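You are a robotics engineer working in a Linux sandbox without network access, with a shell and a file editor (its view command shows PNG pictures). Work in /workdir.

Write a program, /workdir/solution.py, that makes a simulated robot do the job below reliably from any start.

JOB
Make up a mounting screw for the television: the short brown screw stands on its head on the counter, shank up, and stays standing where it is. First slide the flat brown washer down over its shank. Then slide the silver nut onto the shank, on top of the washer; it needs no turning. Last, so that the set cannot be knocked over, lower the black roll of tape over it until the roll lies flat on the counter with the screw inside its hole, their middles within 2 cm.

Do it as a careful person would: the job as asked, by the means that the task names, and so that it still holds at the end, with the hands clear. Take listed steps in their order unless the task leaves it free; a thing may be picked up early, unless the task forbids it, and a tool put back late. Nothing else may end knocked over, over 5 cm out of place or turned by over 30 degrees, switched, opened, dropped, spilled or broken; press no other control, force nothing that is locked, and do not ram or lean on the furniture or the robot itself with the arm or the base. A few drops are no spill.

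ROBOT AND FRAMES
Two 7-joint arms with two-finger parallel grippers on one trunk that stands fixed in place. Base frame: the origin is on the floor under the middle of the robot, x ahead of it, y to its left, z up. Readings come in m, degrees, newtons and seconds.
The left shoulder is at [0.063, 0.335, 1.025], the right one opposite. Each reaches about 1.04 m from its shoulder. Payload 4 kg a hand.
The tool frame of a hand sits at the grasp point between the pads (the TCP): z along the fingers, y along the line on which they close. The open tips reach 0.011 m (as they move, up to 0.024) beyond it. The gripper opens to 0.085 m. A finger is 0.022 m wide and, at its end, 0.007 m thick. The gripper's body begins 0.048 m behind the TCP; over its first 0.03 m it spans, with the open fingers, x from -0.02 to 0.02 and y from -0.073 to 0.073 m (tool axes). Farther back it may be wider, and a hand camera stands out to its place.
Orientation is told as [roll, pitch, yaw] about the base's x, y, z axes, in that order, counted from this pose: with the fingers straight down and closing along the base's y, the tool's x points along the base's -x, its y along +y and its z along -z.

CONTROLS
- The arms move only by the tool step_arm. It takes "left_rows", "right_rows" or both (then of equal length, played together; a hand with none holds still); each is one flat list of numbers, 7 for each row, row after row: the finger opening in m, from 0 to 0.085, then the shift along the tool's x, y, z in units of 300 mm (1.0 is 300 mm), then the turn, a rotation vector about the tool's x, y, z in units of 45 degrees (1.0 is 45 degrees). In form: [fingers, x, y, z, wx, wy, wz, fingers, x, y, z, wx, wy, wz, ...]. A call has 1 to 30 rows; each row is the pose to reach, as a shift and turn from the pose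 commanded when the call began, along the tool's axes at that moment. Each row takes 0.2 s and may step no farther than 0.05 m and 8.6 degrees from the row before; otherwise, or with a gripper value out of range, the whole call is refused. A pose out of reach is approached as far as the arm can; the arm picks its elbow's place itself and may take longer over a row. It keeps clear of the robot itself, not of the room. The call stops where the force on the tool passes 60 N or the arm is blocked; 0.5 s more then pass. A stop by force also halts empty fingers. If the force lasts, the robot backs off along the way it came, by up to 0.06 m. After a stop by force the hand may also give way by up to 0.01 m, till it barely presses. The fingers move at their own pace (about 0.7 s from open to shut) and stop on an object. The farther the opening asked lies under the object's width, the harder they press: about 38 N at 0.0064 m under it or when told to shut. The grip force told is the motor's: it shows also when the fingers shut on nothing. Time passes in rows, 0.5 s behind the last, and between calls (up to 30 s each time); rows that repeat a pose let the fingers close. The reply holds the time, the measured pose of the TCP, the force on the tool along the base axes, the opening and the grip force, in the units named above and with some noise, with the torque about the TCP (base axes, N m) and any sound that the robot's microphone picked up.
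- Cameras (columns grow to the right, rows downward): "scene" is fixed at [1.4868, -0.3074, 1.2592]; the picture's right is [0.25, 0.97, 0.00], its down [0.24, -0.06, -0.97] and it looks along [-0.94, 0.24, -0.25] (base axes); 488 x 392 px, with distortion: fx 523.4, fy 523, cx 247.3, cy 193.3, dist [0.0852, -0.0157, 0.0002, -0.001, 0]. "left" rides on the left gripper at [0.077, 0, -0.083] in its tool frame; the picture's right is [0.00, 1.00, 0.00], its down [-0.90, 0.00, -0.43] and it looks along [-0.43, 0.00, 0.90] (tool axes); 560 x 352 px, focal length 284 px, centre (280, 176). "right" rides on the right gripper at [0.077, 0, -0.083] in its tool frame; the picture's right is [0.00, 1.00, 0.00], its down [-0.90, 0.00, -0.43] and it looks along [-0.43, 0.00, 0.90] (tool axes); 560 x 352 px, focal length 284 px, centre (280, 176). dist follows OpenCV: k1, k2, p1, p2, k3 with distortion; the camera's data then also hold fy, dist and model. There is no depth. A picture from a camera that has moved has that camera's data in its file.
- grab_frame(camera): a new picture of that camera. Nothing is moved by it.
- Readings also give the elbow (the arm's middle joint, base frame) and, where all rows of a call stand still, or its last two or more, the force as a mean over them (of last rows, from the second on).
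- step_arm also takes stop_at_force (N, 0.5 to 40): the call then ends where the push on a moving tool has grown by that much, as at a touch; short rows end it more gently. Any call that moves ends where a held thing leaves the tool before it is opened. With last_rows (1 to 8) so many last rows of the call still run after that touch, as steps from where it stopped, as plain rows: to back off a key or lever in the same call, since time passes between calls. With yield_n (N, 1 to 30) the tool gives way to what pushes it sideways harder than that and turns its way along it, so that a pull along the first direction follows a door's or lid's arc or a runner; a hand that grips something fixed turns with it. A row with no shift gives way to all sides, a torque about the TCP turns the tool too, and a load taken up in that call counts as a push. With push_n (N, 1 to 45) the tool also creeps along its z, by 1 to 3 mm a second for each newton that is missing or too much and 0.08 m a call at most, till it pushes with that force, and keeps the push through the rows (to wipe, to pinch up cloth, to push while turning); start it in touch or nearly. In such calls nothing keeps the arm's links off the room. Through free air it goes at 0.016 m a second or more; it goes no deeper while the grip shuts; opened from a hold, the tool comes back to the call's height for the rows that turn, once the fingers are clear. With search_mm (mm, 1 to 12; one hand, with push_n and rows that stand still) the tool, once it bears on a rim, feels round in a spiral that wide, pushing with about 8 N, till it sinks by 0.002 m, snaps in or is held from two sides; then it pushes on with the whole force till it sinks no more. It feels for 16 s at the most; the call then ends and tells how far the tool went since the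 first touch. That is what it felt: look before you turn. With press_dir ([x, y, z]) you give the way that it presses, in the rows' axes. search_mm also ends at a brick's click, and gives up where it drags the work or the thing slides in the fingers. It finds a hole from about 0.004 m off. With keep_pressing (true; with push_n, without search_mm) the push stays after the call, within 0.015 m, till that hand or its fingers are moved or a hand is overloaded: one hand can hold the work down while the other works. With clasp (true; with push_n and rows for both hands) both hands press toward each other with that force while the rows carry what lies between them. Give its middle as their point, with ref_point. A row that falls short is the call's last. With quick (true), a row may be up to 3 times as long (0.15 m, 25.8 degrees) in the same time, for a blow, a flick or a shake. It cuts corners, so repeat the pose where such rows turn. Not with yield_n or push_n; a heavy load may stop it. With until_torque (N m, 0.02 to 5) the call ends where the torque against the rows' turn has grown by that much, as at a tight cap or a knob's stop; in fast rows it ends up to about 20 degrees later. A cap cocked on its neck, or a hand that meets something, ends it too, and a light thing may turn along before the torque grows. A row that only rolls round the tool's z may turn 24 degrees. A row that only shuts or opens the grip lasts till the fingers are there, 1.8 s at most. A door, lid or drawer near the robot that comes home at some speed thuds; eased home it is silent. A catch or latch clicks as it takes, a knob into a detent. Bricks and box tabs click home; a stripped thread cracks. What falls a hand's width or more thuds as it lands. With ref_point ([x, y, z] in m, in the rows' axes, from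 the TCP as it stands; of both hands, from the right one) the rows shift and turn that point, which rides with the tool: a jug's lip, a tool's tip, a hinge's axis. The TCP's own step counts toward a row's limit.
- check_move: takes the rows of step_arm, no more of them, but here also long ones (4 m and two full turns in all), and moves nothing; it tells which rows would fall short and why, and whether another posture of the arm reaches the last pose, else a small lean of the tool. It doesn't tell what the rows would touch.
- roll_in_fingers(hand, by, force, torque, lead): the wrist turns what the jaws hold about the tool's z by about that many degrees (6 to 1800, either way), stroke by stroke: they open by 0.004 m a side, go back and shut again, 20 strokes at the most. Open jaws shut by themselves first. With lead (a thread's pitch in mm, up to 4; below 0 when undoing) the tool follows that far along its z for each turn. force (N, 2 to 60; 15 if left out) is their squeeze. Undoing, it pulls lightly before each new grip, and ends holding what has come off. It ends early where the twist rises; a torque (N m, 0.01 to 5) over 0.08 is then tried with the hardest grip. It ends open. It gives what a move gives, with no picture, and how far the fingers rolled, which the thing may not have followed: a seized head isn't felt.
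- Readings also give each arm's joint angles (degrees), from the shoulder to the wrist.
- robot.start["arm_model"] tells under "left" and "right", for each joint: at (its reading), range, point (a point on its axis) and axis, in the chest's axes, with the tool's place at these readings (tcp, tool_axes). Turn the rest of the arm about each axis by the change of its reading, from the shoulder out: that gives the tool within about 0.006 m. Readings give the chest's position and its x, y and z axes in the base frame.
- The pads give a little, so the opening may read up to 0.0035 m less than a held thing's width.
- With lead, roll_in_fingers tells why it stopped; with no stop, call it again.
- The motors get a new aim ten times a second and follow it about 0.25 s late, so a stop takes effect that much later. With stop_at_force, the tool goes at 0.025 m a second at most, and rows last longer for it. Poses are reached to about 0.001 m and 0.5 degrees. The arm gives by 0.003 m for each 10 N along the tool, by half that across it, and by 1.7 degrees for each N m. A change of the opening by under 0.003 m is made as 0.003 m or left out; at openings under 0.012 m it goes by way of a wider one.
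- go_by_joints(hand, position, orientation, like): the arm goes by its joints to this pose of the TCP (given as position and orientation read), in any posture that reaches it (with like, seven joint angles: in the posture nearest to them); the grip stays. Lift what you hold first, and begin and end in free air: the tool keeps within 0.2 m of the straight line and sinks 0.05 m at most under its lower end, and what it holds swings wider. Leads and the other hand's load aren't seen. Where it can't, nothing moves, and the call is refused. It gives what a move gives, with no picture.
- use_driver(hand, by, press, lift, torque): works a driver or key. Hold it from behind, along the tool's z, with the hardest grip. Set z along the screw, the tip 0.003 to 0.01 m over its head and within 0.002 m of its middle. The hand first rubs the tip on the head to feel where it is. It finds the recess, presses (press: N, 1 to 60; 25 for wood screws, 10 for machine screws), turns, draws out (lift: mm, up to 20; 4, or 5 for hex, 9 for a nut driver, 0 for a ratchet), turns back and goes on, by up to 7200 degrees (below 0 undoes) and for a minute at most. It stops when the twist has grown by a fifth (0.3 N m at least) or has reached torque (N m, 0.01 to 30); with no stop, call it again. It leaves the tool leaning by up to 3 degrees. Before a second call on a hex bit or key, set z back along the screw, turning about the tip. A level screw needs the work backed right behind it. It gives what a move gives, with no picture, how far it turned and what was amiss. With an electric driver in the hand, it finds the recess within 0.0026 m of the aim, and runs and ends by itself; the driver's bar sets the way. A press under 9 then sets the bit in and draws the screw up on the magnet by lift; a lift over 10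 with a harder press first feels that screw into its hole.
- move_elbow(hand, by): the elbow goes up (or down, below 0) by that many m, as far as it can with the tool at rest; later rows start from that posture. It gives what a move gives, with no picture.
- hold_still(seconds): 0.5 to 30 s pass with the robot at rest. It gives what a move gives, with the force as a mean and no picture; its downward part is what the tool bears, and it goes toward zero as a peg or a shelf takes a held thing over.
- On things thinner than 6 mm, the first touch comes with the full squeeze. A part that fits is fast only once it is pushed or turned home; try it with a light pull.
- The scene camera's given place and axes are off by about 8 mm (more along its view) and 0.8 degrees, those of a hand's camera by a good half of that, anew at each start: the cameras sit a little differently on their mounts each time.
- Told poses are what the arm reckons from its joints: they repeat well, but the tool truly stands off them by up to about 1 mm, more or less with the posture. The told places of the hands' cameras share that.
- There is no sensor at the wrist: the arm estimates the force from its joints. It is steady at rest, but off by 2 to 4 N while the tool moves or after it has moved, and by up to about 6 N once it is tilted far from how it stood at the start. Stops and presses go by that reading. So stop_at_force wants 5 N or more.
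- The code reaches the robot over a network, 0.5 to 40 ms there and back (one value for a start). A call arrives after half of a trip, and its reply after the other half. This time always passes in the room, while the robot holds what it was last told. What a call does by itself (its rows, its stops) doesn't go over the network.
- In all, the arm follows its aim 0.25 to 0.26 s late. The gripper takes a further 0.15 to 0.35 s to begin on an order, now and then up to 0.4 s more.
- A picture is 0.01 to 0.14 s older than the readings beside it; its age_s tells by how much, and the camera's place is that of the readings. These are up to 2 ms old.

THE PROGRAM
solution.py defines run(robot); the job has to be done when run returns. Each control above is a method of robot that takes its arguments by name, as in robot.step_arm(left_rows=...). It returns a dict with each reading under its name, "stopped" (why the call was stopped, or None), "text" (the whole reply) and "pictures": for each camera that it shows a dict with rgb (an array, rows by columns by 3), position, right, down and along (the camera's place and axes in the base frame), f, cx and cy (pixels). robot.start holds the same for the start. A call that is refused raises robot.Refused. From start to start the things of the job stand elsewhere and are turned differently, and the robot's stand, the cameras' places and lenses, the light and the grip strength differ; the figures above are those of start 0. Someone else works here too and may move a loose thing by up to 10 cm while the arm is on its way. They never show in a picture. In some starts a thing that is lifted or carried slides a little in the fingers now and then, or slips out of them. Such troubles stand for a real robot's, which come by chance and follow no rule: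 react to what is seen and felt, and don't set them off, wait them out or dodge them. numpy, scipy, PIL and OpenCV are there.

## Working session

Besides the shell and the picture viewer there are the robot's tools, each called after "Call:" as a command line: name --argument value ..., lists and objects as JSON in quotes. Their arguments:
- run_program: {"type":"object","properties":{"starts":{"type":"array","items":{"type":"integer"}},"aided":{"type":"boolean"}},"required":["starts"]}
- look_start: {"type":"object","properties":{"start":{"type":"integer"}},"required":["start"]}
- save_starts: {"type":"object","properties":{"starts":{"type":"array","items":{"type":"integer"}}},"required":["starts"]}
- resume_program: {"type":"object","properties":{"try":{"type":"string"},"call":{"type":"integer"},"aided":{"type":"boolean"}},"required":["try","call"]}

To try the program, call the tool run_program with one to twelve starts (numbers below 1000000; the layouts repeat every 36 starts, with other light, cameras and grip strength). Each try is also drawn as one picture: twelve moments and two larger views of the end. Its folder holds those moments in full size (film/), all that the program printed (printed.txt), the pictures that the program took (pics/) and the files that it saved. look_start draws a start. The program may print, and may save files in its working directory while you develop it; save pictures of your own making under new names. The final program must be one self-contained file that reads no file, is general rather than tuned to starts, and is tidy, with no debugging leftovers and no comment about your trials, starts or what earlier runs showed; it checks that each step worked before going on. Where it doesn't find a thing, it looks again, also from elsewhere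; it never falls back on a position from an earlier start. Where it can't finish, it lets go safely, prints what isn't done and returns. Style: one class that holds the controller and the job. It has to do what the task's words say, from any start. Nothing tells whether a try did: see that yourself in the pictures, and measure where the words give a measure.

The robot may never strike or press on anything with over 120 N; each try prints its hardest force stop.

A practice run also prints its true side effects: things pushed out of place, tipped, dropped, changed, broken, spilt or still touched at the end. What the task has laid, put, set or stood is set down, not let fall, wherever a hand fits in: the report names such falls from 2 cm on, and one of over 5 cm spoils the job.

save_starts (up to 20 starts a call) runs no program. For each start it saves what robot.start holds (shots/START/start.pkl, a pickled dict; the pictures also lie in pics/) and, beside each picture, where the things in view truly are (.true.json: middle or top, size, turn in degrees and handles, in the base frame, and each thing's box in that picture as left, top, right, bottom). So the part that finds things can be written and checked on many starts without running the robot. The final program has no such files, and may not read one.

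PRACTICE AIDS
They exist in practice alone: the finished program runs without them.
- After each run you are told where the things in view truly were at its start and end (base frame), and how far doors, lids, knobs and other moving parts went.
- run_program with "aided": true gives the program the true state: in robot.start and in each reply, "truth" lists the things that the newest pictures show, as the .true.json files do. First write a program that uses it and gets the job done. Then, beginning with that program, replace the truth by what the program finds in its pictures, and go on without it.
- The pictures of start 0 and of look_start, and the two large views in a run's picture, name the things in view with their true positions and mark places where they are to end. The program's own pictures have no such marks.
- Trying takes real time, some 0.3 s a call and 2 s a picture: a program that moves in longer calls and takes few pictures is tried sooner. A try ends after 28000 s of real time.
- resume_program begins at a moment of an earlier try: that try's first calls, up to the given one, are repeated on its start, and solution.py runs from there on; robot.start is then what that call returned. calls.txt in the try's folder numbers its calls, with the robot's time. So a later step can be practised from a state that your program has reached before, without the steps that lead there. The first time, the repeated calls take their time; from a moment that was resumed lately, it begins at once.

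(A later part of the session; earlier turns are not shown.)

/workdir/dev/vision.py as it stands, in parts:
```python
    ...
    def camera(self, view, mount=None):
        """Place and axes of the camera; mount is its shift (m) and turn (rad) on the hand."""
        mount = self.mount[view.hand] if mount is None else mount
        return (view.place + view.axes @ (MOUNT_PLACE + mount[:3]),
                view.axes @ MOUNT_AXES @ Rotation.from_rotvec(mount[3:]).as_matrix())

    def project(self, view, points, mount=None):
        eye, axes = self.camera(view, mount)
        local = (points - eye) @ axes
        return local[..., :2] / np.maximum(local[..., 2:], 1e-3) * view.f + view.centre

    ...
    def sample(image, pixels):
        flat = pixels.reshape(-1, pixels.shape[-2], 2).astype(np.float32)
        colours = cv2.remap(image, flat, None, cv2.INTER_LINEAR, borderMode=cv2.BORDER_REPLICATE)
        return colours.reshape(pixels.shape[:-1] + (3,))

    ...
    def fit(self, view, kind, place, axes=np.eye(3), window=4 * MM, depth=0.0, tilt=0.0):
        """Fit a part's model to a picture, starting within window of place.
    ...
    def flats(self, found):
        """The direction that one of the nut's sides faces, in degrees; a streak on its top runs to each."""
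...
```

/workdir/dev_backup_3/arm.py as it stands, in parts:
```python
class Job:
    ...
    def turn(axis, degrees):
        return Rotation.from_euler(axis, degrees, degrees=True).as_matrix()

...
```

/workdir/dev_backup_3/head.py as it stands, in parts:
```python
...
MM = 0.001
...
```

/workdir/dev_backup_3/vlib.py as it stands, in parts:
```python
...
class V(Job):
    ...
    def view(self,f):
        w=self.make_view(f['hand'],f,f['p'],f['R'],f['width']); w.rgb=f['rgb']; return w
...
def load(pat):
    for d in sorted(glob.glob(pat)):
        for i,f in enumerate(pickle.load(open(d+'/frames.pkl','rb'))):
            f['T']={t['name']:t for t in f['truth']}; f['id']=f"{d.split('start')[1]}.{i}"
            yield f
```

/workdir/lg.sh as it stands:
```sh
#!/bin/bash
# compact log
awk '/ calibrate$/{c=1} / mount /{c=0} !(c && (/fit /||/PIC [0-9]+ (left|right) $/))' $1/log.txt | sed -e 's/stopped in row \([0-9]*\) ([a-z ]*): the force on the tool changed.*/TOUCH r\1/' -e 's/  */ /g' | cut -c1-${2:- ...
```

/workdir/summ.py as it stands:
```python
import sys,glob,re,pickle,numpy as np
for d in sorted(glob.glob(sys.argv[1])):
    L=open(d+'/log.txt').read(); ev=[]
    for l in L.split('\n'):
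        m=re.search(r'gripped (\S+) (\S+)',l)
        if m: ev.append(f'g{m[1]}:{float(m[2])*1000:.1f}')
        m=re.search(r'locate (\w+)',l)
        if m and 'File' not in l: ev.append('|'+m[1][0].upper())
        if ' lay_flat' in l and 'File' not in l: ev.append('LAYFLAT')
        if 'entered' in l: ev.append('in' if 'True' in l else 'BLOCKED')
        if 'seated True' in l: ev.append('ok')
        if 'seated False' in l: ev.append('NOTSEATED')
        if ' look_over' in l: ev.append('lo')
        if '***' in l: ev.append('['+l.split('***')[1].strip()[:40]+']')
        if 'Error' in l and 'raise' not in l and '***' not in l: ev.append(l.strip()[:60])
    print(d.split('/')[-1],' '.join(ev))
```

Call:
run_program --starts '[112,113,114,115,116,117,118,119,120,121,122,123]' --aided true

```text
start 112: the program ran to its end; ended at 194 s after 148 calls; force stops 0; side effects: none; picture: runs/030_start112/film.png
truly, at the start (base frame, m): tube washer middle [0.433, -0.05, 0.901], turned -10.0 degrees; tube screw middle [0.439, 0.056, 0.911], turned -90.0 degrees; nut middle [0.521, 0.092, 0.904], turned -73.0 degrees; insulating tape middle [0.723, -0.358, 0.909], turned 116.0 degrees; counter front strip top [0.51, 0.025, 0.9], turned -90.0 degrees
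truly, at the end (base frame, m): tube washer middle [0.438, 0.056, 0.908], turned 10.0 degrees; tube screw middle [0.439, 0.056, 0.911], turned -90.0 degrees; nut middle [0.439, 0.056, 0.913], turned -96.0 degrees; insulating tape middle [0.438, 0.056, 0.909], turned 164.0 degrees; counter front strip top [0.51, 0.025, 0.9], turned -90.0 degrees; enamel mug middle [0.47, -0.605, 0.94], turned -180.0 degrees; lid middle [0.59, -0.605, 1.11], turned -90.0 degrees; water bottle middle [0.59, -0.605, 1.006], turned -90.0 degrees; kettle lid middle [0.478, -0.755, 1.037], turned 180.0 degrees
Done: washer and nut are on the screw, and the tape lies round it.

start 113: the program ran to its end; ended at 225 s after 173 calls; force stops 0; side effects: none; picture: runs/030_start113/film.png
truly, at the start (base frame, m): tube washer middle [0.525, 0.129, 0.901], turned 63.0 degrees; tube screw middle [0.415, -0.045, 0.911], turned -90.0 degrees; nut middle [0.42, -0.305, 0.904], turned -41.0 degrees; insulating tape middle [0.672, -0.377, 0.909], turned -7.0 degrees; counter front strip top [0.46, -0.025, 0.9], turned -90.0 degrees; cross-head screwdriver middle [0.826, 0.23, 0.913], turned 16.0 degrees; black rag middle [0.854, 0.053, 0.91], its own corners [[0.698, 0.068, 0.903], [0.847, -0.095, 0.903], [1.013, 0.06, 0.901], [0.853, 0.104, 0.908]], 60% lying open; flat screwdriver middle [0.777, 0.337, 0.912], turned 32.0 degrees; lid middle [0.54, -0.655, 1.11], turned -90.0 degrees; enamel mug middle [0.42, -0.655, 0.94], turned 180.0 degrees; water bottle middle [0.54, -0.655, 1.006], turned -90.0 degrees
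truly, at the end (base frame, m): tube washer middle [0.416, -0.045, 0.908], turned 57.0 degrees; tube screw middle [0.416, -0.045, 0.911], turned -90.0 degrees; nut middle [0.415, -0.046, 0.913], turned -20.0 degrees; insulating tape middle [0.415, -0.046, 0.909], turned 37.0 degrees; counter front strip top [0.46, -0.025, 0.9], turned -90.0 degrees; lid middle [0.54, -0.655, 1.11], turned -90.0 degrees; enamel mug middle [0.42, -0.655, 0.94], turned 180.0 degrees; water bottle middle [0.54, -0.655, 1.006], turned -90.0 degrees; kettle lid middle [0.428, -0.805, 1.037], turned 180.0 degrees
washer: it slipped out of the fingers
Done: washer and nut are on the screw, and the tape lies round it.

start 114: the program ran to its end; ended at 237 s after 181 calls; force stops 0; side effects: none; picture: runs/030_start114/film.png
truly, at the start (base frame, m): tube washer middle [0.596, 0.294, 0.901], turned -129.0 degrees; tube screw middle [0.421, 0.176, 0.911], turned -90.0 degrees; nut middle [0.398, -0.343, 0.904], turned 74.0 degrees; insulating tape middle [0.872, -0.122, 0.909], turned -163.0 degrees; counter front strip top [0.51, 0.025, 0.9], turned -90.0 degrees
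truly, at the end (base frame, m): tube washer middle [0.423, 0.175, 0.908], turned -159.0 degrees; tube screw middle [0.422, 0.175, 0.911], turned -90.0 degrees; nut middle [0.422, 0.176, 0.913], turned 114.0 degrees; insulating tape middle [0.423, 0.176, 0.909], turned -119.0 degrees; counter front strip top [0.51, 0.025, 0.9], turned -90.0 degrees
washer: it slipped out of the fingers
Done: washer and nut are on the screw, and the tape lies round it.

start 115: the program ran to its end; ended at 159 s after 116 calls; force stops 0; side effects: none; picture: runs/030_start115/film.png
truly, at the start (base frame, m): tube washer middle [0.409, -0.074, 0.901], turned -69.0 degrees; tube screw middle [0.505, -0.042, 0.911], turned -90.0 degrees; nut middle [0.598, -0.124, 0.904], turned 146.0 degrees; insulating tape middle [0.823, -0.313, 0.909], turned 34.0 degrees; counter front strip top [0.51, -0.025, 0.9], turned -90.0 degrees
truly, at the end (base frame, m): tube washer middle [0.506, -0.042, 0.908], turned -72.0 degrees; tube screw middle [0.506, -0.042, 0.911], turned -90.0 degrees; nut middle [0.506, -0.042, 0.913], turned 154.0 degrees; insulating tape middle [0.506, -0.041, 0.909], turned 66.0 degrees; counter front strip top [0.51, -0.025, 0.9], turned -90.0 degrees; enamel mug middle [0.47, -0.655, 0.94], turned 180.0 degrees; lid middle [0.59, -0.655, 1.11], turned -90.0 degrees; water bottle middle [0.59, -0.655, 1.006], turned -90.0 degrees
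Done: washer and nut are on the screw, and the tape lies round it.

start 116: the program ran to its end; ended at 198 s after 146 calls; force stops 0; side effects: none; picture: runs/030_start116/film.png
truly, at the start (base frame, m): tube washer middle [0.563, 0.309, 0.901], turned 15.0 degrees; tube screw middle [0.531, -0.06, 0.911], turned -90.0 degrees; nut middle [0.367, -0.145, 0.904], turned -5.0 degrees; insulating tape middle [0.713, -0.236, 0.909], turned 118.0 degrees; counter front strip top [0.46, 0.075, 0.9], turned -90.0 degrees; lid middle [0.54, -0.555, 1.11], turned -90.0 degrees; water bottle middle [0.54, -0.555, 1.006], turned -90.0 degrees; enamel mug middle [0.42, -0.555, 0.94], turned -180.0 degrees; cross-head screwdriver middle [0.826, 0.33, 0.913], turned 16.0 degrees; flat screwdriver middle [0.777, 0.437, 0.912], turned 32.0 degrees
truly, at the end (base frame, m): tube washer middle [0.531, -0.061, 0.908], turned -22.0 degrees; tube screw middle [0.531, -0.06, 0.911], turned -89.0 degrees; nut middle [0.53, -0.061, 0.913], turned 20.0 degrees; insulating tape middle [0.531, -0.06, 0.909], turned 139.0 degrees; counter front strip top [0.46, 0.075, 0.9], turned -90.0 degrees; lid middle [0.54, -0.555, 1.11], turned -90.0 degrees; enamel mug middle [0.42, -0.555, 0.94], turned -180.0 degrees; water bottle middle [0.54, -0.555, 1.006], turned -90.0 degrees; stove kettle middle [0.445, -0.705, 1.012], turned 180.0 degrees
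Done: washer and nut are on the screw, and the tape lies round it.

start 117: the program ran to its end; ended at 339 s after 261 calls; force stops 0; side effects: none; picture: runs/030_start117/film.png
truly, at the start (base frame, m): tube washer middle [0.45, 0.367, 0.901], turned -155.0 degrees; tube screw middle [0.505, 0.119, 0.911], turned -90.0 degrees; nut middle [0.431, -0.017, 0.904], turned -151.0 degrees; insulating tape middle [0.843, -0.217, 0.909], turned -2.0 degrees; counter front strip top [0.51, 0.075, 0.9], turned -90.0 degrees
truly, at the end (base frame, m): tube washer middle [0.506, 0.119, 0.908], turned -160.0 degrees; tube screw middle [0.506, 0.119, 0.911], turned -88.0 degrees; nut middle [0.506, 0.12, 0.913], turned -147.0 degrees; insulating tape middle [0.507, 0.119, 0.909], turned 31.0 degrees; counter front strip top [0.51, 0.075, 0.9], turned -90.0 degrees; enamel mug middle [0.47, -0.555, 0.94], turned -180.0 degrees; lid middle [0.59, -0.555, 1.11], turned -90.0 degrees; kettle lid middle [0.478, -0.705, 1.037], turned 180.0 degrees; water bottle middle [0.59, -0.555, 1.006], turned -90.0 degrees; stove kettle middle [0.495, -0.705, 1.012], turned 180.0 degrees
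washer: it slipped out of the fingers
washer: it slipped out of the fingers
tape: it slipped out of the fingers
Done: washer and nut are on the screw, and the tape lies round it.

start 118: the program ran to its end; ended at 205 s after 157 calls; force stops 0; side effects: none; picture: runs/030_start118/film.png
truly, at the start (base frame, m): tube washer middle [0.459, 0.238, 0.901], turned 168.0 degrees; tube screw middle [0.432, 0.156, 0.911], turned -90.0 degrees; nut middle [0.436, -0.147, 0.904], turned 93.0 degrees; insulating tape middle [0.726, -0.098, 0.909], turned 10.0 degrees; counter front strip top [0.46, 0.025, 0.9], turned -90.0 degrees; flat screwdriver middle [0.777, 0.387, 0.912], turned 32.0 degrees; cross-head screwdriver middle [0.826, 0.28, 0.913], turned 16.0 degrees
truly, at the end (base frame, m): tube washer middle [0.433, 0.156, 0.908], turned 167.0 degrees; tube screw middle [0.433, 0.156, 0.911], turned -90.0 degrees; nut middle [0.434, 0.155, 0.913], turned 94.0 degrees; insulating tape middle [0.432, 0.155, 0.909], turned 43.0 degrees; counter front strip top [0.46, 0.025, 0.9], turned -90.0 degrees
Done: washer and nut are on the screw, and the tape lies round it.

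start 119: the program ran to its end; ended at 193 s after 146 calls; force stops 0; side effects: none; picture: runs/030_start119/film.png
truly, at the start (base frame, m): tube washer middle [0.525, 0.219, 0.901], turned -110.0 degrees; tube screw middle [0.453, -0.04, 0.911], turned -90.0 degrees; nut middle [0.477, -0.28, 0.904], turned -44.0 degrees; insulating tape middle [0.752, -0.176, 0.909], turned -125.0 degrees; counter front strip top [0.51, -0.025, 0.9], turned -90.0 degrees
truly, at the end (base frame, m): tube washer middle [0.453, -0.041, 0.908], turned -149.0 degrees; tube screw middle [0.454, -0.041, 0.911], turned -90.0 degrees; nut middle [0.453, -0.041, 0.913], turned -23.0 degrees; insulating tape middle [0.453, -0.04, 0.909], turned -101.0 degrees; counter front strip top [0.51, -0.025, 0.9], turned -90.0 degrees
Done: washer and nut are on the screw, and the tape lies round it.

start 120: the program ran to its end; ended at 326 s after 226 calls; force stops 0; side effects: nut tipped; picture: runs/030_start120/film.png
truly, at the start (base frame, m): tube washer middle [0.671, 0.264, 0.901], turned -10.0 degrees; tube screw middle [0.652, 0.144, 0.911], turned -90.0 degrees; nut middle [0.479, -0.198, 0.904], turned -115.0 degrees; insulating tape middle [0.694, -0.111, 0.909], turned -173.0 degrees; counter front strip top [0.56, -0.025, 0.9], turned -90.0 degrees
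truly, at the end (base frame, m): tube washer middle [0.653, 0.144, 0.908], turned -32.0 degrees; tube screw middle [0.653, 0.143, 0.911], turned -90.0 degrees; nut middle [0.653, 0.143, 0.913], turned -138.0 degrees; insulating tape middle [0.653, 0.144, 0.909], turned -153.0 degrees; counter front strip top [0.56, -0.025, 0.9], turned -90.0 degrees
nut: it slipped out of the fingers
tape: it slipped out of the fingers
Done: washer and nut are on the screw, and the tape lies round it.

start 121: the program ran to its end; ended at 193 s after 142 calls; force stops 0; side effects: none; picture: runs/030_start121/film.png
truly, at the start (base frame, m): tube washer middle [0.588, 0.073, 0.901], turned -72.0 degrees; tube screw middle [0.524, 0.238, 0.911], turned -90.0 degrees; nut middle [0.468, -0.357, 0.904], turned -79.0 degrees; insulating tape middle [0.723, -0.12, 0.909], turned -149.0 degrees; counter front strip top [0.51, 0.025, 0.9], turned -90.0 degrees
truly, at the end (base frame, m): tube washer middle [0.525, 0.237, 0.908], turned -57.0 degrees; tube screw middle [0.525, 0.237, 0.911], turned -91.0 degrees; insulating tape middle [0.526, 0.238, 0.909], turned -116.0 degrees; counter front strip top [0.51, 0.025, 0.9], turned -90.0 degrees
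Done: washer and nut are on the screw, and the tape lies round it.

start 122: the program ran to its end; ended at 212 s after 159 calls; force stops 0; side effects: none; picture: runs/030_start122/film.png
truly, at the start (base frame, m): tube washer middle [0.523, 0.126, 0.901], turned 178.0 degrees; tube screw middle [0.552, 0.014, 0.911], turned -90.0 degrees; nut middle [0.586, -0.16, 0.904], turned -63.0 degrees; insulating tape middle [0.856, -0.177, 0.909], turned 23.0 degrees; counter front strip top [0.56, -0.025, 0.9], turned -90.0 degrees
truly, at the end (base frame, m): tube washer middle [0.552, 0.014, 0.908], turned 162.0 degrees; tube screw middle [0.552, 0.014, 0.911], turned -90.0 degrees; nut middle [0.552, 0.014, 0.913], turned -24.0 degrees; insulating tape middle [0.551, 0.013, 0.909], turned 48.0 degrees; counter front strip top [0.56, -0.025, 0.9], turned -90.0 degrees; enamel mug middle [0.52, -0.655, 0.94], turned -180.0 degrees; lid middle [0.64, -0.655, 1.11], turned -90.0 degrees
Done: washer and nut are on the screw, and the tape lies round it.

start 123: the program ran to its end; ended at 166 s after 122 calls; force stops 0; side effects: none; picture: runs/030_start123/film.png
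truly, at the start (base frame, m): tube washer middle [0.607, 0.196, 0.901], turned -104.0 degrees; tube screw middle [0.535, 0.264, 0.911], turned -90.0 degrees; nut middle [0.529, -0.128, 0.904], turned -42.0 degrees; insulating tape middle [0.643, -0.105, 0.909], turned -157.0 degrees; counter front strip top [0.51, 0.075, 0.9], turned -90.0 degrees
truly, at the end (base frame, m): tube washer middle [0.536, 0.265, 0.908], turned -86.0 degrees; tube screw middle [0.536, 0.264, 0.911], turned -88.0 degrees; nut middle [0.538, 0.264, 0.913], turned -8.0 degrees; insulating tape middle [0.537, 0.265, 0.909], turned -133.0 degrees; counter front strip top [0.51, 0.075, 0.9], turned -90.0 degrees; enamel mug middle [0.47, -0.555, 0.94], turned -180.0 degrees; water bottle middle [0.59, -0.555, 1.006], turned -90.0 degrees
Done: washer and nut are on the screw, and the tape lies round it.
```

```bash
cd /workdir && python3 summ.py 'runs/030_*'; cat /tmp/slips.py; ./lg.sh runs/030_start120 | grep -n -A28 'locate nut' | head -90
```

```text
030_start112 |W g-10:25.6 in ok |N g0:16.0 in ok |T g0:62.0 in ok ok [Done: washer and nut are on the screw, a]
030_start113 |W g10:25.5 [washer: it slipped out of the fingers] |W lo g-10:25.5 in ok |N g0:16.0 in ok |T g0:61.9 in ok ok [Done: washer and nut are on the screw, a]
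030_start114 |W lo g10:25.6 [washer: it slipped out of the fingers] |W lo g0:25.6 in ok |N g0:16.3 in ok |T lo lo lo lo g0:62.1 in ok ok [Done: washer and nut are on the screw, a]
030_start115 |W g0:25.7 in ok |N g0:16.0 in ok |T g0:62.0 in ok ok [Done: washer and nut are on the screw, a]
030_start116 |W g0:25.5 in ok |N g0:16.5 in ok |T g0:60.9 in ok ok [Done: washer and nut are on the screw, a]
030_start117 |W g-10:25.7 [washer: it slipped out of the fingers] NOTSEATED LAYFLAT |W lo g10:25.7 [washer: it slipped out of the fingers] |W lo g10:25.7 in ok |N g0:16.4 in ok |T lo lo lo lo g0:60.8 [tape: it slipped out of the fingers] |T lo g0:60.1 in ok ok [Done: washer and nut are on the screw, a]
030_start118 |W g-10:25.7 in ok |N g0:16.1 in ok |T lo lo lo g0:61.2 in ok ok [Done: washer and nut are on the screw, a]
030_start119 |W g10:25.5 in ok |N g0:16.0 in ok |T g0:60.5 in ok ok [Done: washer and nut are on the screw, a]
030_start120 lo lo lo lo lo |W g10:25.7 in ok |N g0:16.1 [nut: it slipped out of the fingers] |N lo g0:16.1 in ok |T g0:60.5 [tape: it slipped out of the fingers] NOTSEATED |T lo g0:60.0 in ok ok [Done: washer and nut are on the screw, a]
030_start121 |W g0:25.6 in ok |N g0:16.0 in ok |T g0:60.5 in ok ok [Done: washer and nut are on the screw, a]
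030_start122 |W g10:25.7 in ok |N g0:16.1 in ok |T lo lo lo lo g0:60.5 in ok ok [Done: washer and nut are on the screw, a]
030_start123 |W lo g-10:26.0 in ok |N g0:16.4 in ok |T g0:61.9 in ok ok [Done: washer and nut are on the screw, a]
import glob,re
for d in sorted(glob.glob('runs/0*_start*')):
    try: L=open(d+'/log.txt').read().split('\n')
    except: continue
    for i,l in enumerate(L):
        m=re.search(r'\*\*\* (\w+): it slipped',l)
        if m:
            k=m[1]
            g=([x for x in L[:i] if 'gripped' in x] or ['0'])[-1]
            tg=float(g.split()[0])
            gr=[x for x in L[:i] if f'grasp {k} [' in x]
            mv=([x for x in L[:i] if ' move ' in x] or [''])[-1]
            before=[re.search(rf"'{k}': \((\[[^\]]*\]), (\w+)",x) for x in L[:i]]; before=[b for b in before if b]
            after=[re.search(rf"'{k}': \((\[[^\]]*\]), (\w+)",x) for x in L[i:]]; after=[b for b in after if b]
            print(d[5:],k,'dt',round(float(l.split()[0])-tg,1),before[-1].groups() if before else '',after[0].groups() if after else '', re.sub(r'\s+',' ',mv)[-110:-60])
68: 120.3 locate nut
69- 120.3 find nut
70- 120.3 inspect nut [ 0.49 -0.2 0.9 ]
71- 123.8 PIC 21 left 
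72- 123.8 fit nut [ 478.3 -198.2 900.28] 0.82
73- 123.8 pick
74- 123.8 grasp left [-55.62 2. ]
75- 126.5 PIC 22 left 
76- 126.5 fit nut [ 478.31 -198.3 900.49] 0.76
77- 126.5 grasp nut [ 0.48 -0.2 0.9 ]
78- 128.0 move [-0.13 0.06 -0.23] [1.1, -2.5, 0.7] 0.0281 
79- 129.9 move [-0.13 -0.14 7.47] [1.0, -1.4, 1.9] 0.0281 TOUCH r7
80- 132.7 gripped 0 0.0161 [0.1, -0.3, -0.4]
81- 133.8 PIC 23 left 
82- 133.8 fit nut [ 477.77 -198.16 900. ] 0.83
83- 133.8 held [-1.9 0.11 25.75] tilt [0. 0.] w 0.0161 21.1
84- 134.9 thread
85- 134.9 take_aim
86- 137.2 move [-18.71 -42.53 0. ] [1.0, -2.7, -0.3] 0.0115 stopped in row 9 (left hand): the held thing left the tool; the commanded pose is now the 
87- 137.2 *** nut: it slipped out of the fingers
88- 137.2 put_back nut
89- 137.2 release nut
90: 139.6 locate nut
91- 139.6 find nut
92- 139.6 look_over [0.61 0.11 0.9 ]
93- 142.2 PIC 24 left {'nut': ([0.555, 0.024, 0.904], 180)}
94- 142.2 hints {'nut': [(0.98, [0.554, 0.024])], 'tape': [(1.0, [0.687, -0.111]), (0.99, [0.7, -0.11])]}
95- 142.2 inspect nut [0.55 0.02 0.9 ]
96- 145.0 PIC 25 left 
97- 145.0 fit nut [554.45 23.99 900.87] 0.81
98- 145.0 pick
99- 145.0 grasp left [-13.04 0. ]
100- 147.5 PIC 26 left 
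101- 147.5 fit nut [555.06 24.08 901.48] 0.8
102- 147.5 grasp nut [0.56 0.02 0.9 ]
103- 149.1 move [ 0.04 0.32 -0.56] [0.3, -2.5, 1.4] 0.0271 
104- 150.9 move [0.34 0.22 7.64] [-0.1, -1.0, 2.3] 0.0271 TOUCH r7
105- 153.6 gripped 0 0.0161 [0.1, -2.1, 1.0]
106- 154.6 PIC 27 left {'nut': ([0.555, 0.025, 0.904], 180)}
107- 154.6 fit nut [553.89 24.34 900. ] 0.79
108- 154.6 held [-1.22 0.16 25.4 ] tilt [0. 0.] w 0.0161 21.4
109- 155.7 thread
110- 155.7 take_aim
111- 158.7 PIC 28 left {'nut': ([0.629, 0.15, 0.933], 180)}
112- 158.7 fit nut [628.43 150.33 929. ] 0.78
113- 158.7 held [-1.52 -0.1 25.4 ] tilt [ 1.33 -2.23] w 0.0161 21.2
114- 158.7 fit stack [652.76 143.14 901.21] 1.0
115- 158.7 enter [0.65 0.14 0.92]
116- 160.6 move [ 0.05 -0.19 -0.03] part-screw [ 0.06 -0.1 26.67] [0.6, -2.8, 0.1] 0.0161 
117- 162.3 move [-0.25 -0.19 0.37] part-screw [-0.24 -0.1 18.67] [0.9, -3.1, 0.5] 0.0161 
118- 162.3 entered True
```

View /workdir/runs/030_start121/film.png

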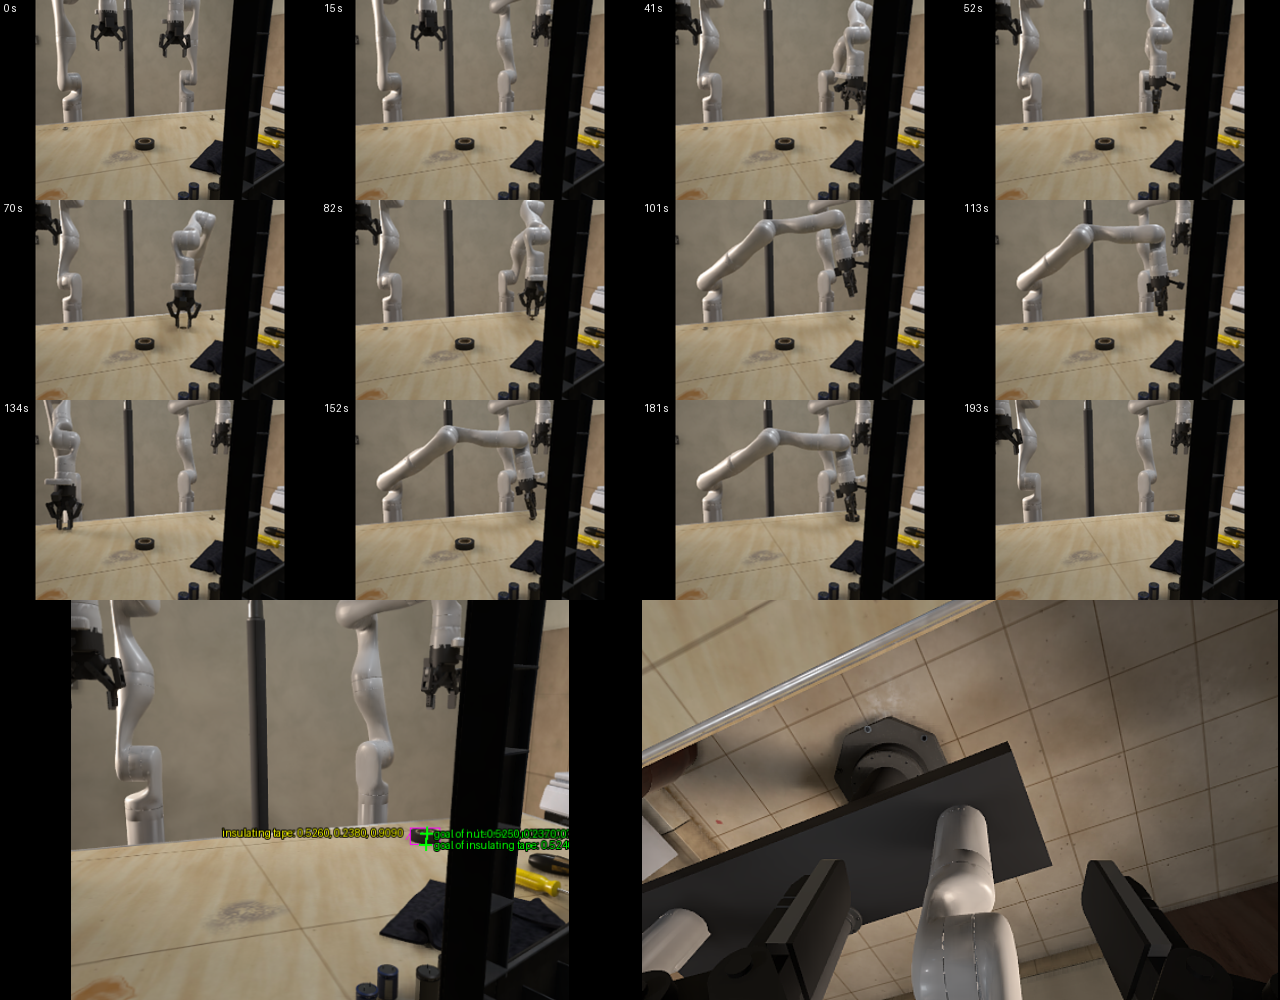

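```bash
cd /workdir && grep PIC runs/030_start121/log.txt | tail -6 | cut -c1-250; python3 /tmp/slips.py | grep ' nut ' | cut -c1-220
```

```text
 158.5        PIC 29 right 
 160.9    PIC 30 right 
 168.9    PIC 31 right {'tape': ([0.723, -0.12, 0.91], 0)}
 173.6      PIC 32 right {'tape': ([0.495, 0.2, 0.944], 0)}
 186.6    PIC 33 right {'tape': ([0.526, 0.238, 0.909], 0)}
 188.4    PIC 34 right 
018_start13 nut dt 4.4 ('[0.468, -0.357, 0.904]', '0') ('[0.477, -0.133, 0.904]', '0')  -1.0, -0.8] 0.0085 stopped in row 8 (right hand):
018_start17 nut dt 2.3 ('[0.429, -0.174, 0.904]', '0') ('[0.436, -0.176, 0.904]', '180')  -0.5, -1.8] 0.0084 stopped in row 3 (right hand):
018_start17 nut dt 3.2 ('[0.435, -0.176, 0.904]', '180') ('[0.49, -0.212, 0.904]', '180') , 0.2, -0.3] 0.0084 stopped in row 2 (right hand):
023_start0 nut dt 2.3 ('[0.489, 0.061, 0.904]', '0') ('[0.472, 0.041, 0.908]', '90')  -0.7, -2.1] 0.0097 stopped in row 3 (left hand): 
023_start10 nut dt 4.2 ('[0.436, -0.147, 0.904]', '0') ('[0.428, 0.093, 0.904]', '0')  -1.4, -0.6] 0.0084 stopped in row 7 (left hand): 
024_start0 nut dt 2.5 ('[0.489, 0.061, 0.904]', '0') ('[0.481, 0.0, 0.904]', '180')  -0.5, -0.8] 0.0136 stopped in row 3 (left hand): 
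024_start0 nut dt 2.5 ('[0.481, 0.0, 0.904]', '180') ('[0.482, 0.001, 0.904]', '180') , -0.1, -2.0] 0.014 stopped in row 3 (left hand): 
024_start13 nut dt 5.0 ('[0.468, -0.357, 0.904]', '0') ('[0.5, -0.007, 0.904]', '0') , -1.0, 0.9] 0.0129 stopped in row 12 (right hand)
024_start8 nut dt 3.8 ('[0.367, -0.145, 0.904]', '0') ('[0.474, -0.013, 0.904]', '0') 2, 2.0, -1.2] 0.014 stopped in row 5 (left hand): 
026_start101 nut dt 4.4 ('[0.53, -0.249, 0.904]', '0') ('[0.499, 0.002, 0.904]', '0') , -1.6, 0.6] 0.0129 stopped in row 9 (right hand):
026_start103 nut dt 4.0 ('[0.639, -0.241, 0.904]', '0') ('[0.638, -0.229, 0.904]', '180')  -1.4, -1.5] 0.0129 stopped in row 4 (right hand):
026_start103 nut dt 4.0 ('[0.638, -0.229, 0.904]', '180') ('[0.59, -0.049, 0.908]', '90')  -0.5, -0.5] 0.0129 stopped in row 8 (right hand):
030_start120 nut dt 4.5 ('[0.479, -0.198, 0.904]', '0') ('[0.555, 0.024, 0.904]', '180')  -2.7, -0.3] 0.0115 stopped in row 9 (left hand): 
```

```bash
cd /workdir && cat dev/t_flip.py dev/t_flip2.py dev/vlib.py fr.py; python3 /tmp/slips.py | grep -v ' nut ' | cut -c1-130
```

```text
import sys; sys.path.insert(0,'/workdir/dev')
from vlib import *
v=V(); T=[]
def crop(f,c,txt,r=24,s=5):
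    v.mount[f['hand']]=f['mount']; w=v.view(f); u,vv=v.project(w,np.array(c))
    M=np.array([[s,0,-(u-r)*s],[0,s,-(vv-r)*s]],float)
    im=cv2.warpAffine(cv2.cvtColor(f['rgb'],cv2.COLOR_RGB2BGR),M,(2*r*s,2*r*s),flags=cv2.INTER_CUBIC)
    cv2.putText(im,txt,(3,14),0,.45,(0,255,255)); return im
for pat in ('runs/021_start1','runs/021_start11'):
    fr=[f for f in load(pat) if 'nut' in f['T'] and f['tag']=='pick' and f['width']>.02 and np.linalg.norm(f['p'][:2]-f['T']['nut']['centre'][:2])<.02]
    for f in fr[:4]: T.append(crop(f,f['T']['nut']['centre'],f"{f['id']} tilt {f['T']['nut']['tilt']}"))
while len(T)%6: T.append(np.zeros_like(T[0]))
for pat,n in (('runs/021_start0','nut'),('runs/021_start11','nut'),('runs/021_start10','tube washer'),('runs/021_start7','tube washer')):
    fr=[f for f in load(pat) if n in f['T'] and f['T'][n]['tilt']==90]
    for f in fr[:3]+fr[-3:]: T.append(crop(f,f['T'][n]['centre'],f"{f['id']} {f['tag'][-14:]}",r=40,s=3))
n=6
while len(T)%n: T.append(np.zeros_like(T[0]))
cv2.imwrite('view/a.png',np.vstack([np.hstack(T[i:i+n]) for i in range(0,len(T),n)]))
exec(open('/workdir/dev/vlib.py').read())
import os
v=V(); T=[]
for pat in ('runs/024_start0','runs/018_start17','runs/023_start11'):
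  row=[]
  for f in load(pat):
    if 'nut' not in f['T']: continue
    t=f['T']['nut']
    if f['tag'].endswith('pick') and .02<f['width']<.03 and t['centre'][2]<.905:
        w=v.view(f); v.mount[f['hand']]=f['mount']
        r=v.fit(w,'nut',np.r_[t['centre'][:2],.9])
        c=draw(v,r,s=5,r=28,text=f"{f['id']} tilt {t['tilt']}",dots=False); row.append(c)
  T.append(np.hstack((row+[np.zeros_like(row[0])]*5)[:5]))
cv2.imwrite('view/a.png',np.vstack(T))
import pickle,json,sys,time,glob
sys.path.insert(0,'/workdir'); from mont import mont
src=''.join(open('/workdir/dev/'+f+'.py').read() for f in ('head','arm','vision'))
exec(src)
class V(Job):
    def __init__(self):
        self.mount={"left":np.zeros(6),"right":np.zeros(6)}; self.calibrated=set()
    def view(self,f):
        w=self.make_view(f['hand'],f,f['p'],f['R'],f['width']); w.rgb=f['rgb']; return w
np.set_printoptions(suppress=True,precision=2,linewidth=200)
NAMES={'screw':'tube screw','washer':'tube washer','nut':'nut','tape':'insulating tape'}
def ori2R(o): return Rotation.from_euler('xyz',o,degrees=True).as_matrix()@np.diag([-1.,1,-1])
def draw(v,fit,s=5,r=40,gap=None,text='',dots=True):
    view=fit.view
    u,w=v.project(view,fit.place+[0,0,.005])
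    im=cv2.cvtColor(view.rgb,cv2.COLOR_RGB2BGR)
    M=np.array([[s,0,-(u-r)*s],[0,s,-(w-r)*s]],float)
    c=cv2.warpAffine(im,M,(int(2*r*s),int(2*r*s)),flags=cv2.INTER_CUBIC)
    t=v.trace(view,fit.kind,fit.place,fit.axes); px=t[1] if t else []
    if dots:
      for p in px: cv2.circle(c,tuple(int(round(x)) for x in M@[*p,1]),1,(0,255,0),-1)
    cv2.putText(c,f'{fit.kind} {fit.score:.2f} {text}',(3,14),0,.45,(0,255,255))
    return c
def load(pat):
    for d in sorted(glob.glob(pat)):
        for i,f in enumerate(pickle.load(open(d+'/frames.pkl','rb'))):
            f['T']={t['name']:t for t in f['truth']}; f['id']=f"{d.split('start')[1]}.{i}"
            yield f
import sys,pickle,numpy as np,cv2
run=sys.argv[1]; F=pickle.load(open(run+'/frames.pkl','rb'))
ids=[int(x) for x in sys.argv[2].split(',')]
box=[int(x) for x in sys.argv[3].split(',')] if len(sys.argv)>3 else [180,130,380,300]
z=float(sys.argv[4]) if len(sys.argv)>4 else 2.4
T=[]
for i in ids:
    im=F[i]['rgb'][box[1]:box[3],box[0]:box[2]]
    im=cv2.resize(im,None,fx=z,fy=z,interpolation=cv2.INTER_CUBIC)
    im=np.ascontiguousarray((255*(im/255.)**0.75).astype(np.uint8))
    cv2.putText(im,f"{i} w={F[i]['width']}",(4,16),0,.55,(255,255,0),1); T.append(im)
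n=max(1,min(len(T),1450//T[0].shape[1]))
while len(T)%n: T.append(np.zeros_like(T[0]))
cv2.imwrite('view/a.png',np.vstack([np.hstack(T[i:i+n]) for i in range(0,len(T),n)])[...,::-1])
011_start16 washer dt 159.8 ('[0.421, -0.226, 0.93]', '1') ('[0.446, -0.218, 0.921]', '61') 4] [0.3, 1.0, -0.1] stopped in row 4 (
011_start34 washer dt 75.6 ('[0.655, 0.059, 0.902]', '1') ('[0.669, 0.056, 0.901]', '180') ] [-1.2, -0.7, 0.5] stopped in row 5 (l
011_start34 tape dt 262.7 ('[0.927, -0.121, 0.91]', '0') ('[0.717, 0.003, 0.909]', '0') 
011_start34 tape dt 286.6 ('[0.717, 0.004, 0.91]', '0') ('[0.717, 0.003, 0.909]', '0') ] [-0.8, -1.8, 3.7] stopped in row 5 (left 
018_start13 washer dt 2.4 ('[0.63, 0.044, 0.902]', '0') ('[0.629, 0.044, 0.901]', '0') , 0.3, -0.4] 0.0152 stopped in row 3 (left 
018_start13 tape dt 3.1 ('[0.723, -0.12, 0.91]', '0') ('[0.714, -0.123, 0.909]', '0') , -1.0, 0.4] 0.0536 stopped in row 1 (right 
018_start18 washer dt 7.0 ('[0.539, -0.263, 0.928]', '0') ('[0.575, -0.281, 0.901]', '0')  -0.2, -2.1] 0.0178 stopped in row 5 (ri
019_start18 washer dt 6.5 ('[0.54, -0.263, 0.929]', '0') ('[0.555, -0.278, 0.901]', '0')  -0.4, -1.5] 0.0181 stopped in row 3 (rig
019_start8 washer dt 4.3 ('[0.563, 0.309, 0.902]', '0') ('[0.52, 0.052, 0.901]', '0') , 0.2, -0.9] 0.0176 stopped in row 9 (left h
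021_start0 washer dt 3.5 ('[0.606, 0.117, 0.901]', '0') ('[0.519, 0.16, 0.901]', '180')  -0.3, -1.0] 0.0176 stopped in row 4 (left
021_start10 washer dt 3.5 ('[0.46, 0.112, 0.902]', '0') ('[0.394, 0.161, 0.901]', '0') 3, 0.7, 0.2] 0.0149 stopped in row 2 (left 
022_start0 washer dt 3.3 ('[0.606, 0.117, 0.902]', '0') ('[0.532, 0.173, 0.901]', '0')  -1.5, -2.1] 0.0176 stopped in row 4 (left 
023_start0 washer dt 4.1 ('[0.474, 0.18, 0.902]', '0') ('[0.479, 0.209, 0.901]', '0') , 0.1, -2.5] 0.0148 stopped in row 2 (left h
024_start10 tape dt 4.8 ('[0.726, -0.098, 0.91]', '0') ('[0.513, 0.051, 0.909]', '0') , -0.3, 0.5] 0.0583 stopped in row 10 (right
024_start10 tape dt 2.3 ('[0.513, 0.051, 0.91]', '0') ('[0.51, 0.052, 0.909]', '0') 4, 0.4, 0.5] 0.0589 stopped in row 3 (left han
024_start13 tape dt 4.6 ('[0.723, -0.12, 0.91]', '0') ('[0.591, 0.061, 0.909]', '0') , 0.1, -1.1] 0.0584 stopped in row 10 (right 
024_start13 tape dt 2.4 ('[0.59, 0.061, 0.91]', '0') ('[0.59, 0.06, 0.909]', '0') 5, 2.0, 1.5] 0.0564 stopped in row 3 (left hand)
024_start13 tape dt 2.7 ('[0.59, 0.06, 0.91]', '0') ('[0.59, 0.059, 0.909]', '0') 0, 1.6, 1.6] 0.0584 stopped in row 3 (left hand)
024_start17 washer dt 3.7 ('[0.633, -0.106, 0.902]', '0') ('[0.565, -0.159, 0.901]', '0')  -0.9, -1.2] 0.0229 stopped in row 5 (ri
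024_start8 washer dt 4.4 ('[0.484, 0.294, 0.902]', '0') ('[0.503, 0.04, 0.901]', '0')  -0.3, -0.8] 0.0223 stopped in row 9 (left h
024_start8 tape dt 2.3 ('[0.713, -0.237, 0.91]', '0') ('[0.713, -0.236, 0.909]', '0')  -0.2, -1.6] 0.0583 stopped in row 3 (right 
025_start17 washer dt 3.7 ('[0.572, -0.097, 0.902]', '0') ('[0.487, -0.215, 0.901]', '0') , -0.7, 1.0] 0.0152 stopped in row 4 (ri
025_start7 tape dt 4.6 ('[0.824, -0.314, 0.909]', '0') ('[0.635, -0.182, 0.909]', '0')  -0.6, -0.2] 0.0572 stopped in row 9 (right
026_start100 washer dt 6.4 ('[0.565, -0.051, 0.929]', '0') ('[0.577, -0.053, 0.905]', '17') 1, 0.4, -0.3] 0.022 stopped in row 4 (
026_start100 tape dt 4.0 ('[0.652, -0.249, 0.91]', '0') ('[0.571, -0.126, 0.909]', '0') , 0.6, -1.0] 0.0573 stopped in row 5 (righ
026_start108 washer dt 3.8 ('[0.606, 0.117, 0.902]', '0') ('[0.457, 0.193, 0.901]', '180') 1.8, 1.3, 0.7] 0.02 stopped in row 4 (l
028_start0 washer dt 3.6 ('[0.606, 0.117, 0.901]', '0') ('[0.497, 0.18, 0.912]', '62') .2, 1.0, -0.9] 0.02 stopped in row 4 (left 
028_start101 washer dt 6.4 ('[0.473, 0.227, 0.929]', '0') ('[0.495, 0.227, 0.912]', '63') 1.0, 0.3, 1.8] 0.02 stopped in row 5 (le
028_start101 washer dt 6.4 ('[0.474, 0.227, 0.929]', '180') ('[0.499, 0.229, 0.912]', '116') , -0.3, 1.3] 0.0204 stopped in row 4 
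028_start101 tape dt 3.5 ('[0.844, -0.122, 0.91]', '0') ('[0.75, -0.044, 0.909]', '0') 5, -0.3, 0.8] 0.057 stopped in row 5 (right
028_start101 tape dt 3.6 ('[0.75, -0.044, 0.91]', '0') ('[0.681, 0.012, 0.909]', '0') , -0.6, 0.0] 0.0573 stopped in row 5 (right 
028_start103 washer dt 3.3 ('[0.603, 0.162, 0.902]', '0') ('[0.563, 0.201, 0.901]', '0') 7, 0.4, 0.4] 0.0225 stopped in row 4 (lef
028_start13 washer dt 3.6 ('[0.588, 0.073, 0.902]', '0') ('[0.534, 0.178, 0.901]', '0') 7, 1.0, 0.5] 0.0223 stopped in row 5 (left
028_start13 tape dt 3.8 ('[0.723, -0.12, 0.91]', '0') ('[0.65, -0.02, 0.909]', '0')  -1.3, -0.9] 0.0564 stopped in row 6 (right ha
029_start100 washer dt 3.8 ('[0.496, 0.193, 0.902]', '0') ('[0.538, 0.06, 0.901]', '0')  -0.2, -0.5] 0.0208 stopped in row 6 (left
029_start100 tape dt 3.7 ('[0.652, -0.249, 0.91]', '0') ('[0.622, -0.203, 0.909]', '0')  -0.6, -0.9] 0.0573 stopped in row 5 (righ
029_start16 washer dt 6.3 ('[0.42, -0.226, 0.929]', '0') ('[0.441, -0.213, 0.912]', '64')  -2.5, -0.9] 0.0201 stopped in row 4 (ri
029_start27 tape dt 2.2 ('[0.821, -0.191, 0.909]', '0') ('[0.82, -0.195, 0.909]', '0') 
029_start34 tape dt 5.3 ('[0.927, -0.121, 0.91]', '0') ('[0.626, 0.065, 0.909]', '0') , -0.7, 0.6] 0.0569 stopped in row 12 (right
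029_start8 washer dt 3.6 ('[0.563, 0.309, 0.901]', '0') ('[0.547, 0.209, 0.901]', '0') , 2.2, -0.7] 0.0203 stopped in row 6 (left 
029_start8 tape dt 3.9 ('[0.713, -0.236, 0.91]', '0') ('[0.621, -0.17, 0.909]', '0') 4, 0.3, -0.9] 0.058 stopped in row 6 (right h
030_start113 washer dt 2.3 ('[0.525, 0.129, 0.902]', '0') ('[0.525, 0.129, 0.901]', '0') , 0.4, -1.3] 0.0209 stopped in row 3 (lef
030_start114 washer dt 3.5 ('[0.596, 0.294, 0.902]', '0') ('[0.509, 0.249, 0.901]', '0')  -1.0, -1.3] 0.0208 stopped in row 5 (lef
030_start117 washer dt 6.0 ('[0.479, 0.132, 0.929]', '0') ('[0.49, 0.124, 0.906]', '20') 6, 1.9, 1.6] 0.0189 stopped in row 4 (lef
030_start117 washer dt 2.3 ('[0.535, 0.075, 0.902]', '0') ('[0.534, 0.076, 0.901]', '0') 1, 1.0, 0.9] 0.0208 stopped in row 3 (lef
030_start117 tape dt 2.3 ('[0.843, -0.217, 0.909]', '0') ('[0.843, -0.217, 0.91]', '0') 
030_start120 tape dt 3.9 ('[0.694, -0.111, 0.91]', '0') ('[0.641, 0.045, 0.909]', '0')  -0.1, -0.6] 0.0557 stopped in row 6 (right
```

```bash
cd /workdir && cat > dev/t_flip3.py <<'EOF'
exec(open('/workdir/dev/vlib.py').read())
import os
v=V(); out=[]
for d in sorted(glob.glob('runs/0[123]*_start*')):
    if not os.path.exists(d+'/frames.pkl') or int(d[5:8])<17: continue
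    try: F=list(load(d))
    except Exception as e: continue
    if not any('nut' in f['T'] and f['T']['nut'].get('tilt')==180 for f in F): continue
    for f in F:
        if 'nut' not in f['T'] or 'mount' not in f: continue
        t=f['T']['nut']
        if t['tilt'] not in (0,180,179,1) or t['centre'][2]>.905: continue
        v.mount[f['hand']]=f['mount']; w=v.view(f)
        c=np.r_[t['centre'][:2],.9]; dist=np.linalg.norm(v.camera(w)[0]-c)
        if dist>.19: continue
        r=v.fit(w,'nut',c)
        if r.score<.6: continue
        yaw=v.flats(r)
        g=np.linspace(-11,11,176)*MM
        P=r.place+np.stack(np.broadcast_arrays(g[:,None],g[None,:],7.9*MM),-1)@v.turn('z',yaw).T
        im=v.sample(f['rgb'].astype(np.float32),v.project(w,P))
        out.append((d[5:],f['id'],t['tilt'],round(dist,3),im,yaw,t))
pickle.dump(out,open('/tmp/flip3.pkl','wb'))
from collections import Counter
print(Counter((o[0],o[2]) for o in out))
print(out[0][-1])
EOF
python3 dev/t_flip3.py
```

```text
Counter({('021_start1', 0): 25, ('025_start3', 0): 19, ('025_start14', 0): 17, ('025_start2', 0): 14, ('021_start11', 0): 12, ('018_start17', 180): 10, ('023_start11', 180): 10, ('021_start1', 180): 9, ('025_start7', 0): 7, ('025_start7', 180): 7, ('021_start11', 180): 6, ('024_start0', 180): 6, ('025_start2', 180): 6, ('026_start103', 180): 6, ('018_start17', 0): 5, ('023_start11', 0): 4, ('024_start0', 0): 4, ('026_start103', 0): 4, ('025_start14', 180): 3, ('025_start3', 180): 3, ('030_start120', 0): 3, ('030_start120', 180): 3, ('021_start11', 179): 1})
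{'name': 'nut', 'centre': [0.429, -0.173, 0.904], 'size': [0.019, 0.016, 0.008], 'yaw': -116.0, 'tilt': 0, 'foot_top_z': [0.9, 0.908]}
```

```bash
cd /workdir && cat > /tmp/show3.py <<'EOF'
import pickle,numpy as np,cv2
O=pickle.load(open('/tmp/flip3.pkl','rb'))
rows=[]
for run in ('018_start17','024_start0','026_start103','030_start120','023_start11','025_start7'):
    row=[]
    for tilt in (0,180):
        S=sorted([o for o in O if o[0]==run and o[2]==tilt],key=lambda o:o[3])[:4]
        for o in S:
            im=o[4].copy(); m=np.percentile(im[40:136,40:136],97); im=np.clip(im/m*240,0,255).astype(np.uint8)[...,::-1].copy()
            cv2.putText(im,f"{o[1]} t{o[2]} {o[3]}",(2,12),0,.4,(0,255,255)); row.append(im)
        while len(row)%4: row.append(np.zeros((176,176,3),np.uint8))
    rows.append(np.hstack(row))
cv2.imwrite('view/a.png',np.vstack(rows))
EOF
python3 /tmp/show3.py
```

```text
(no output)
```

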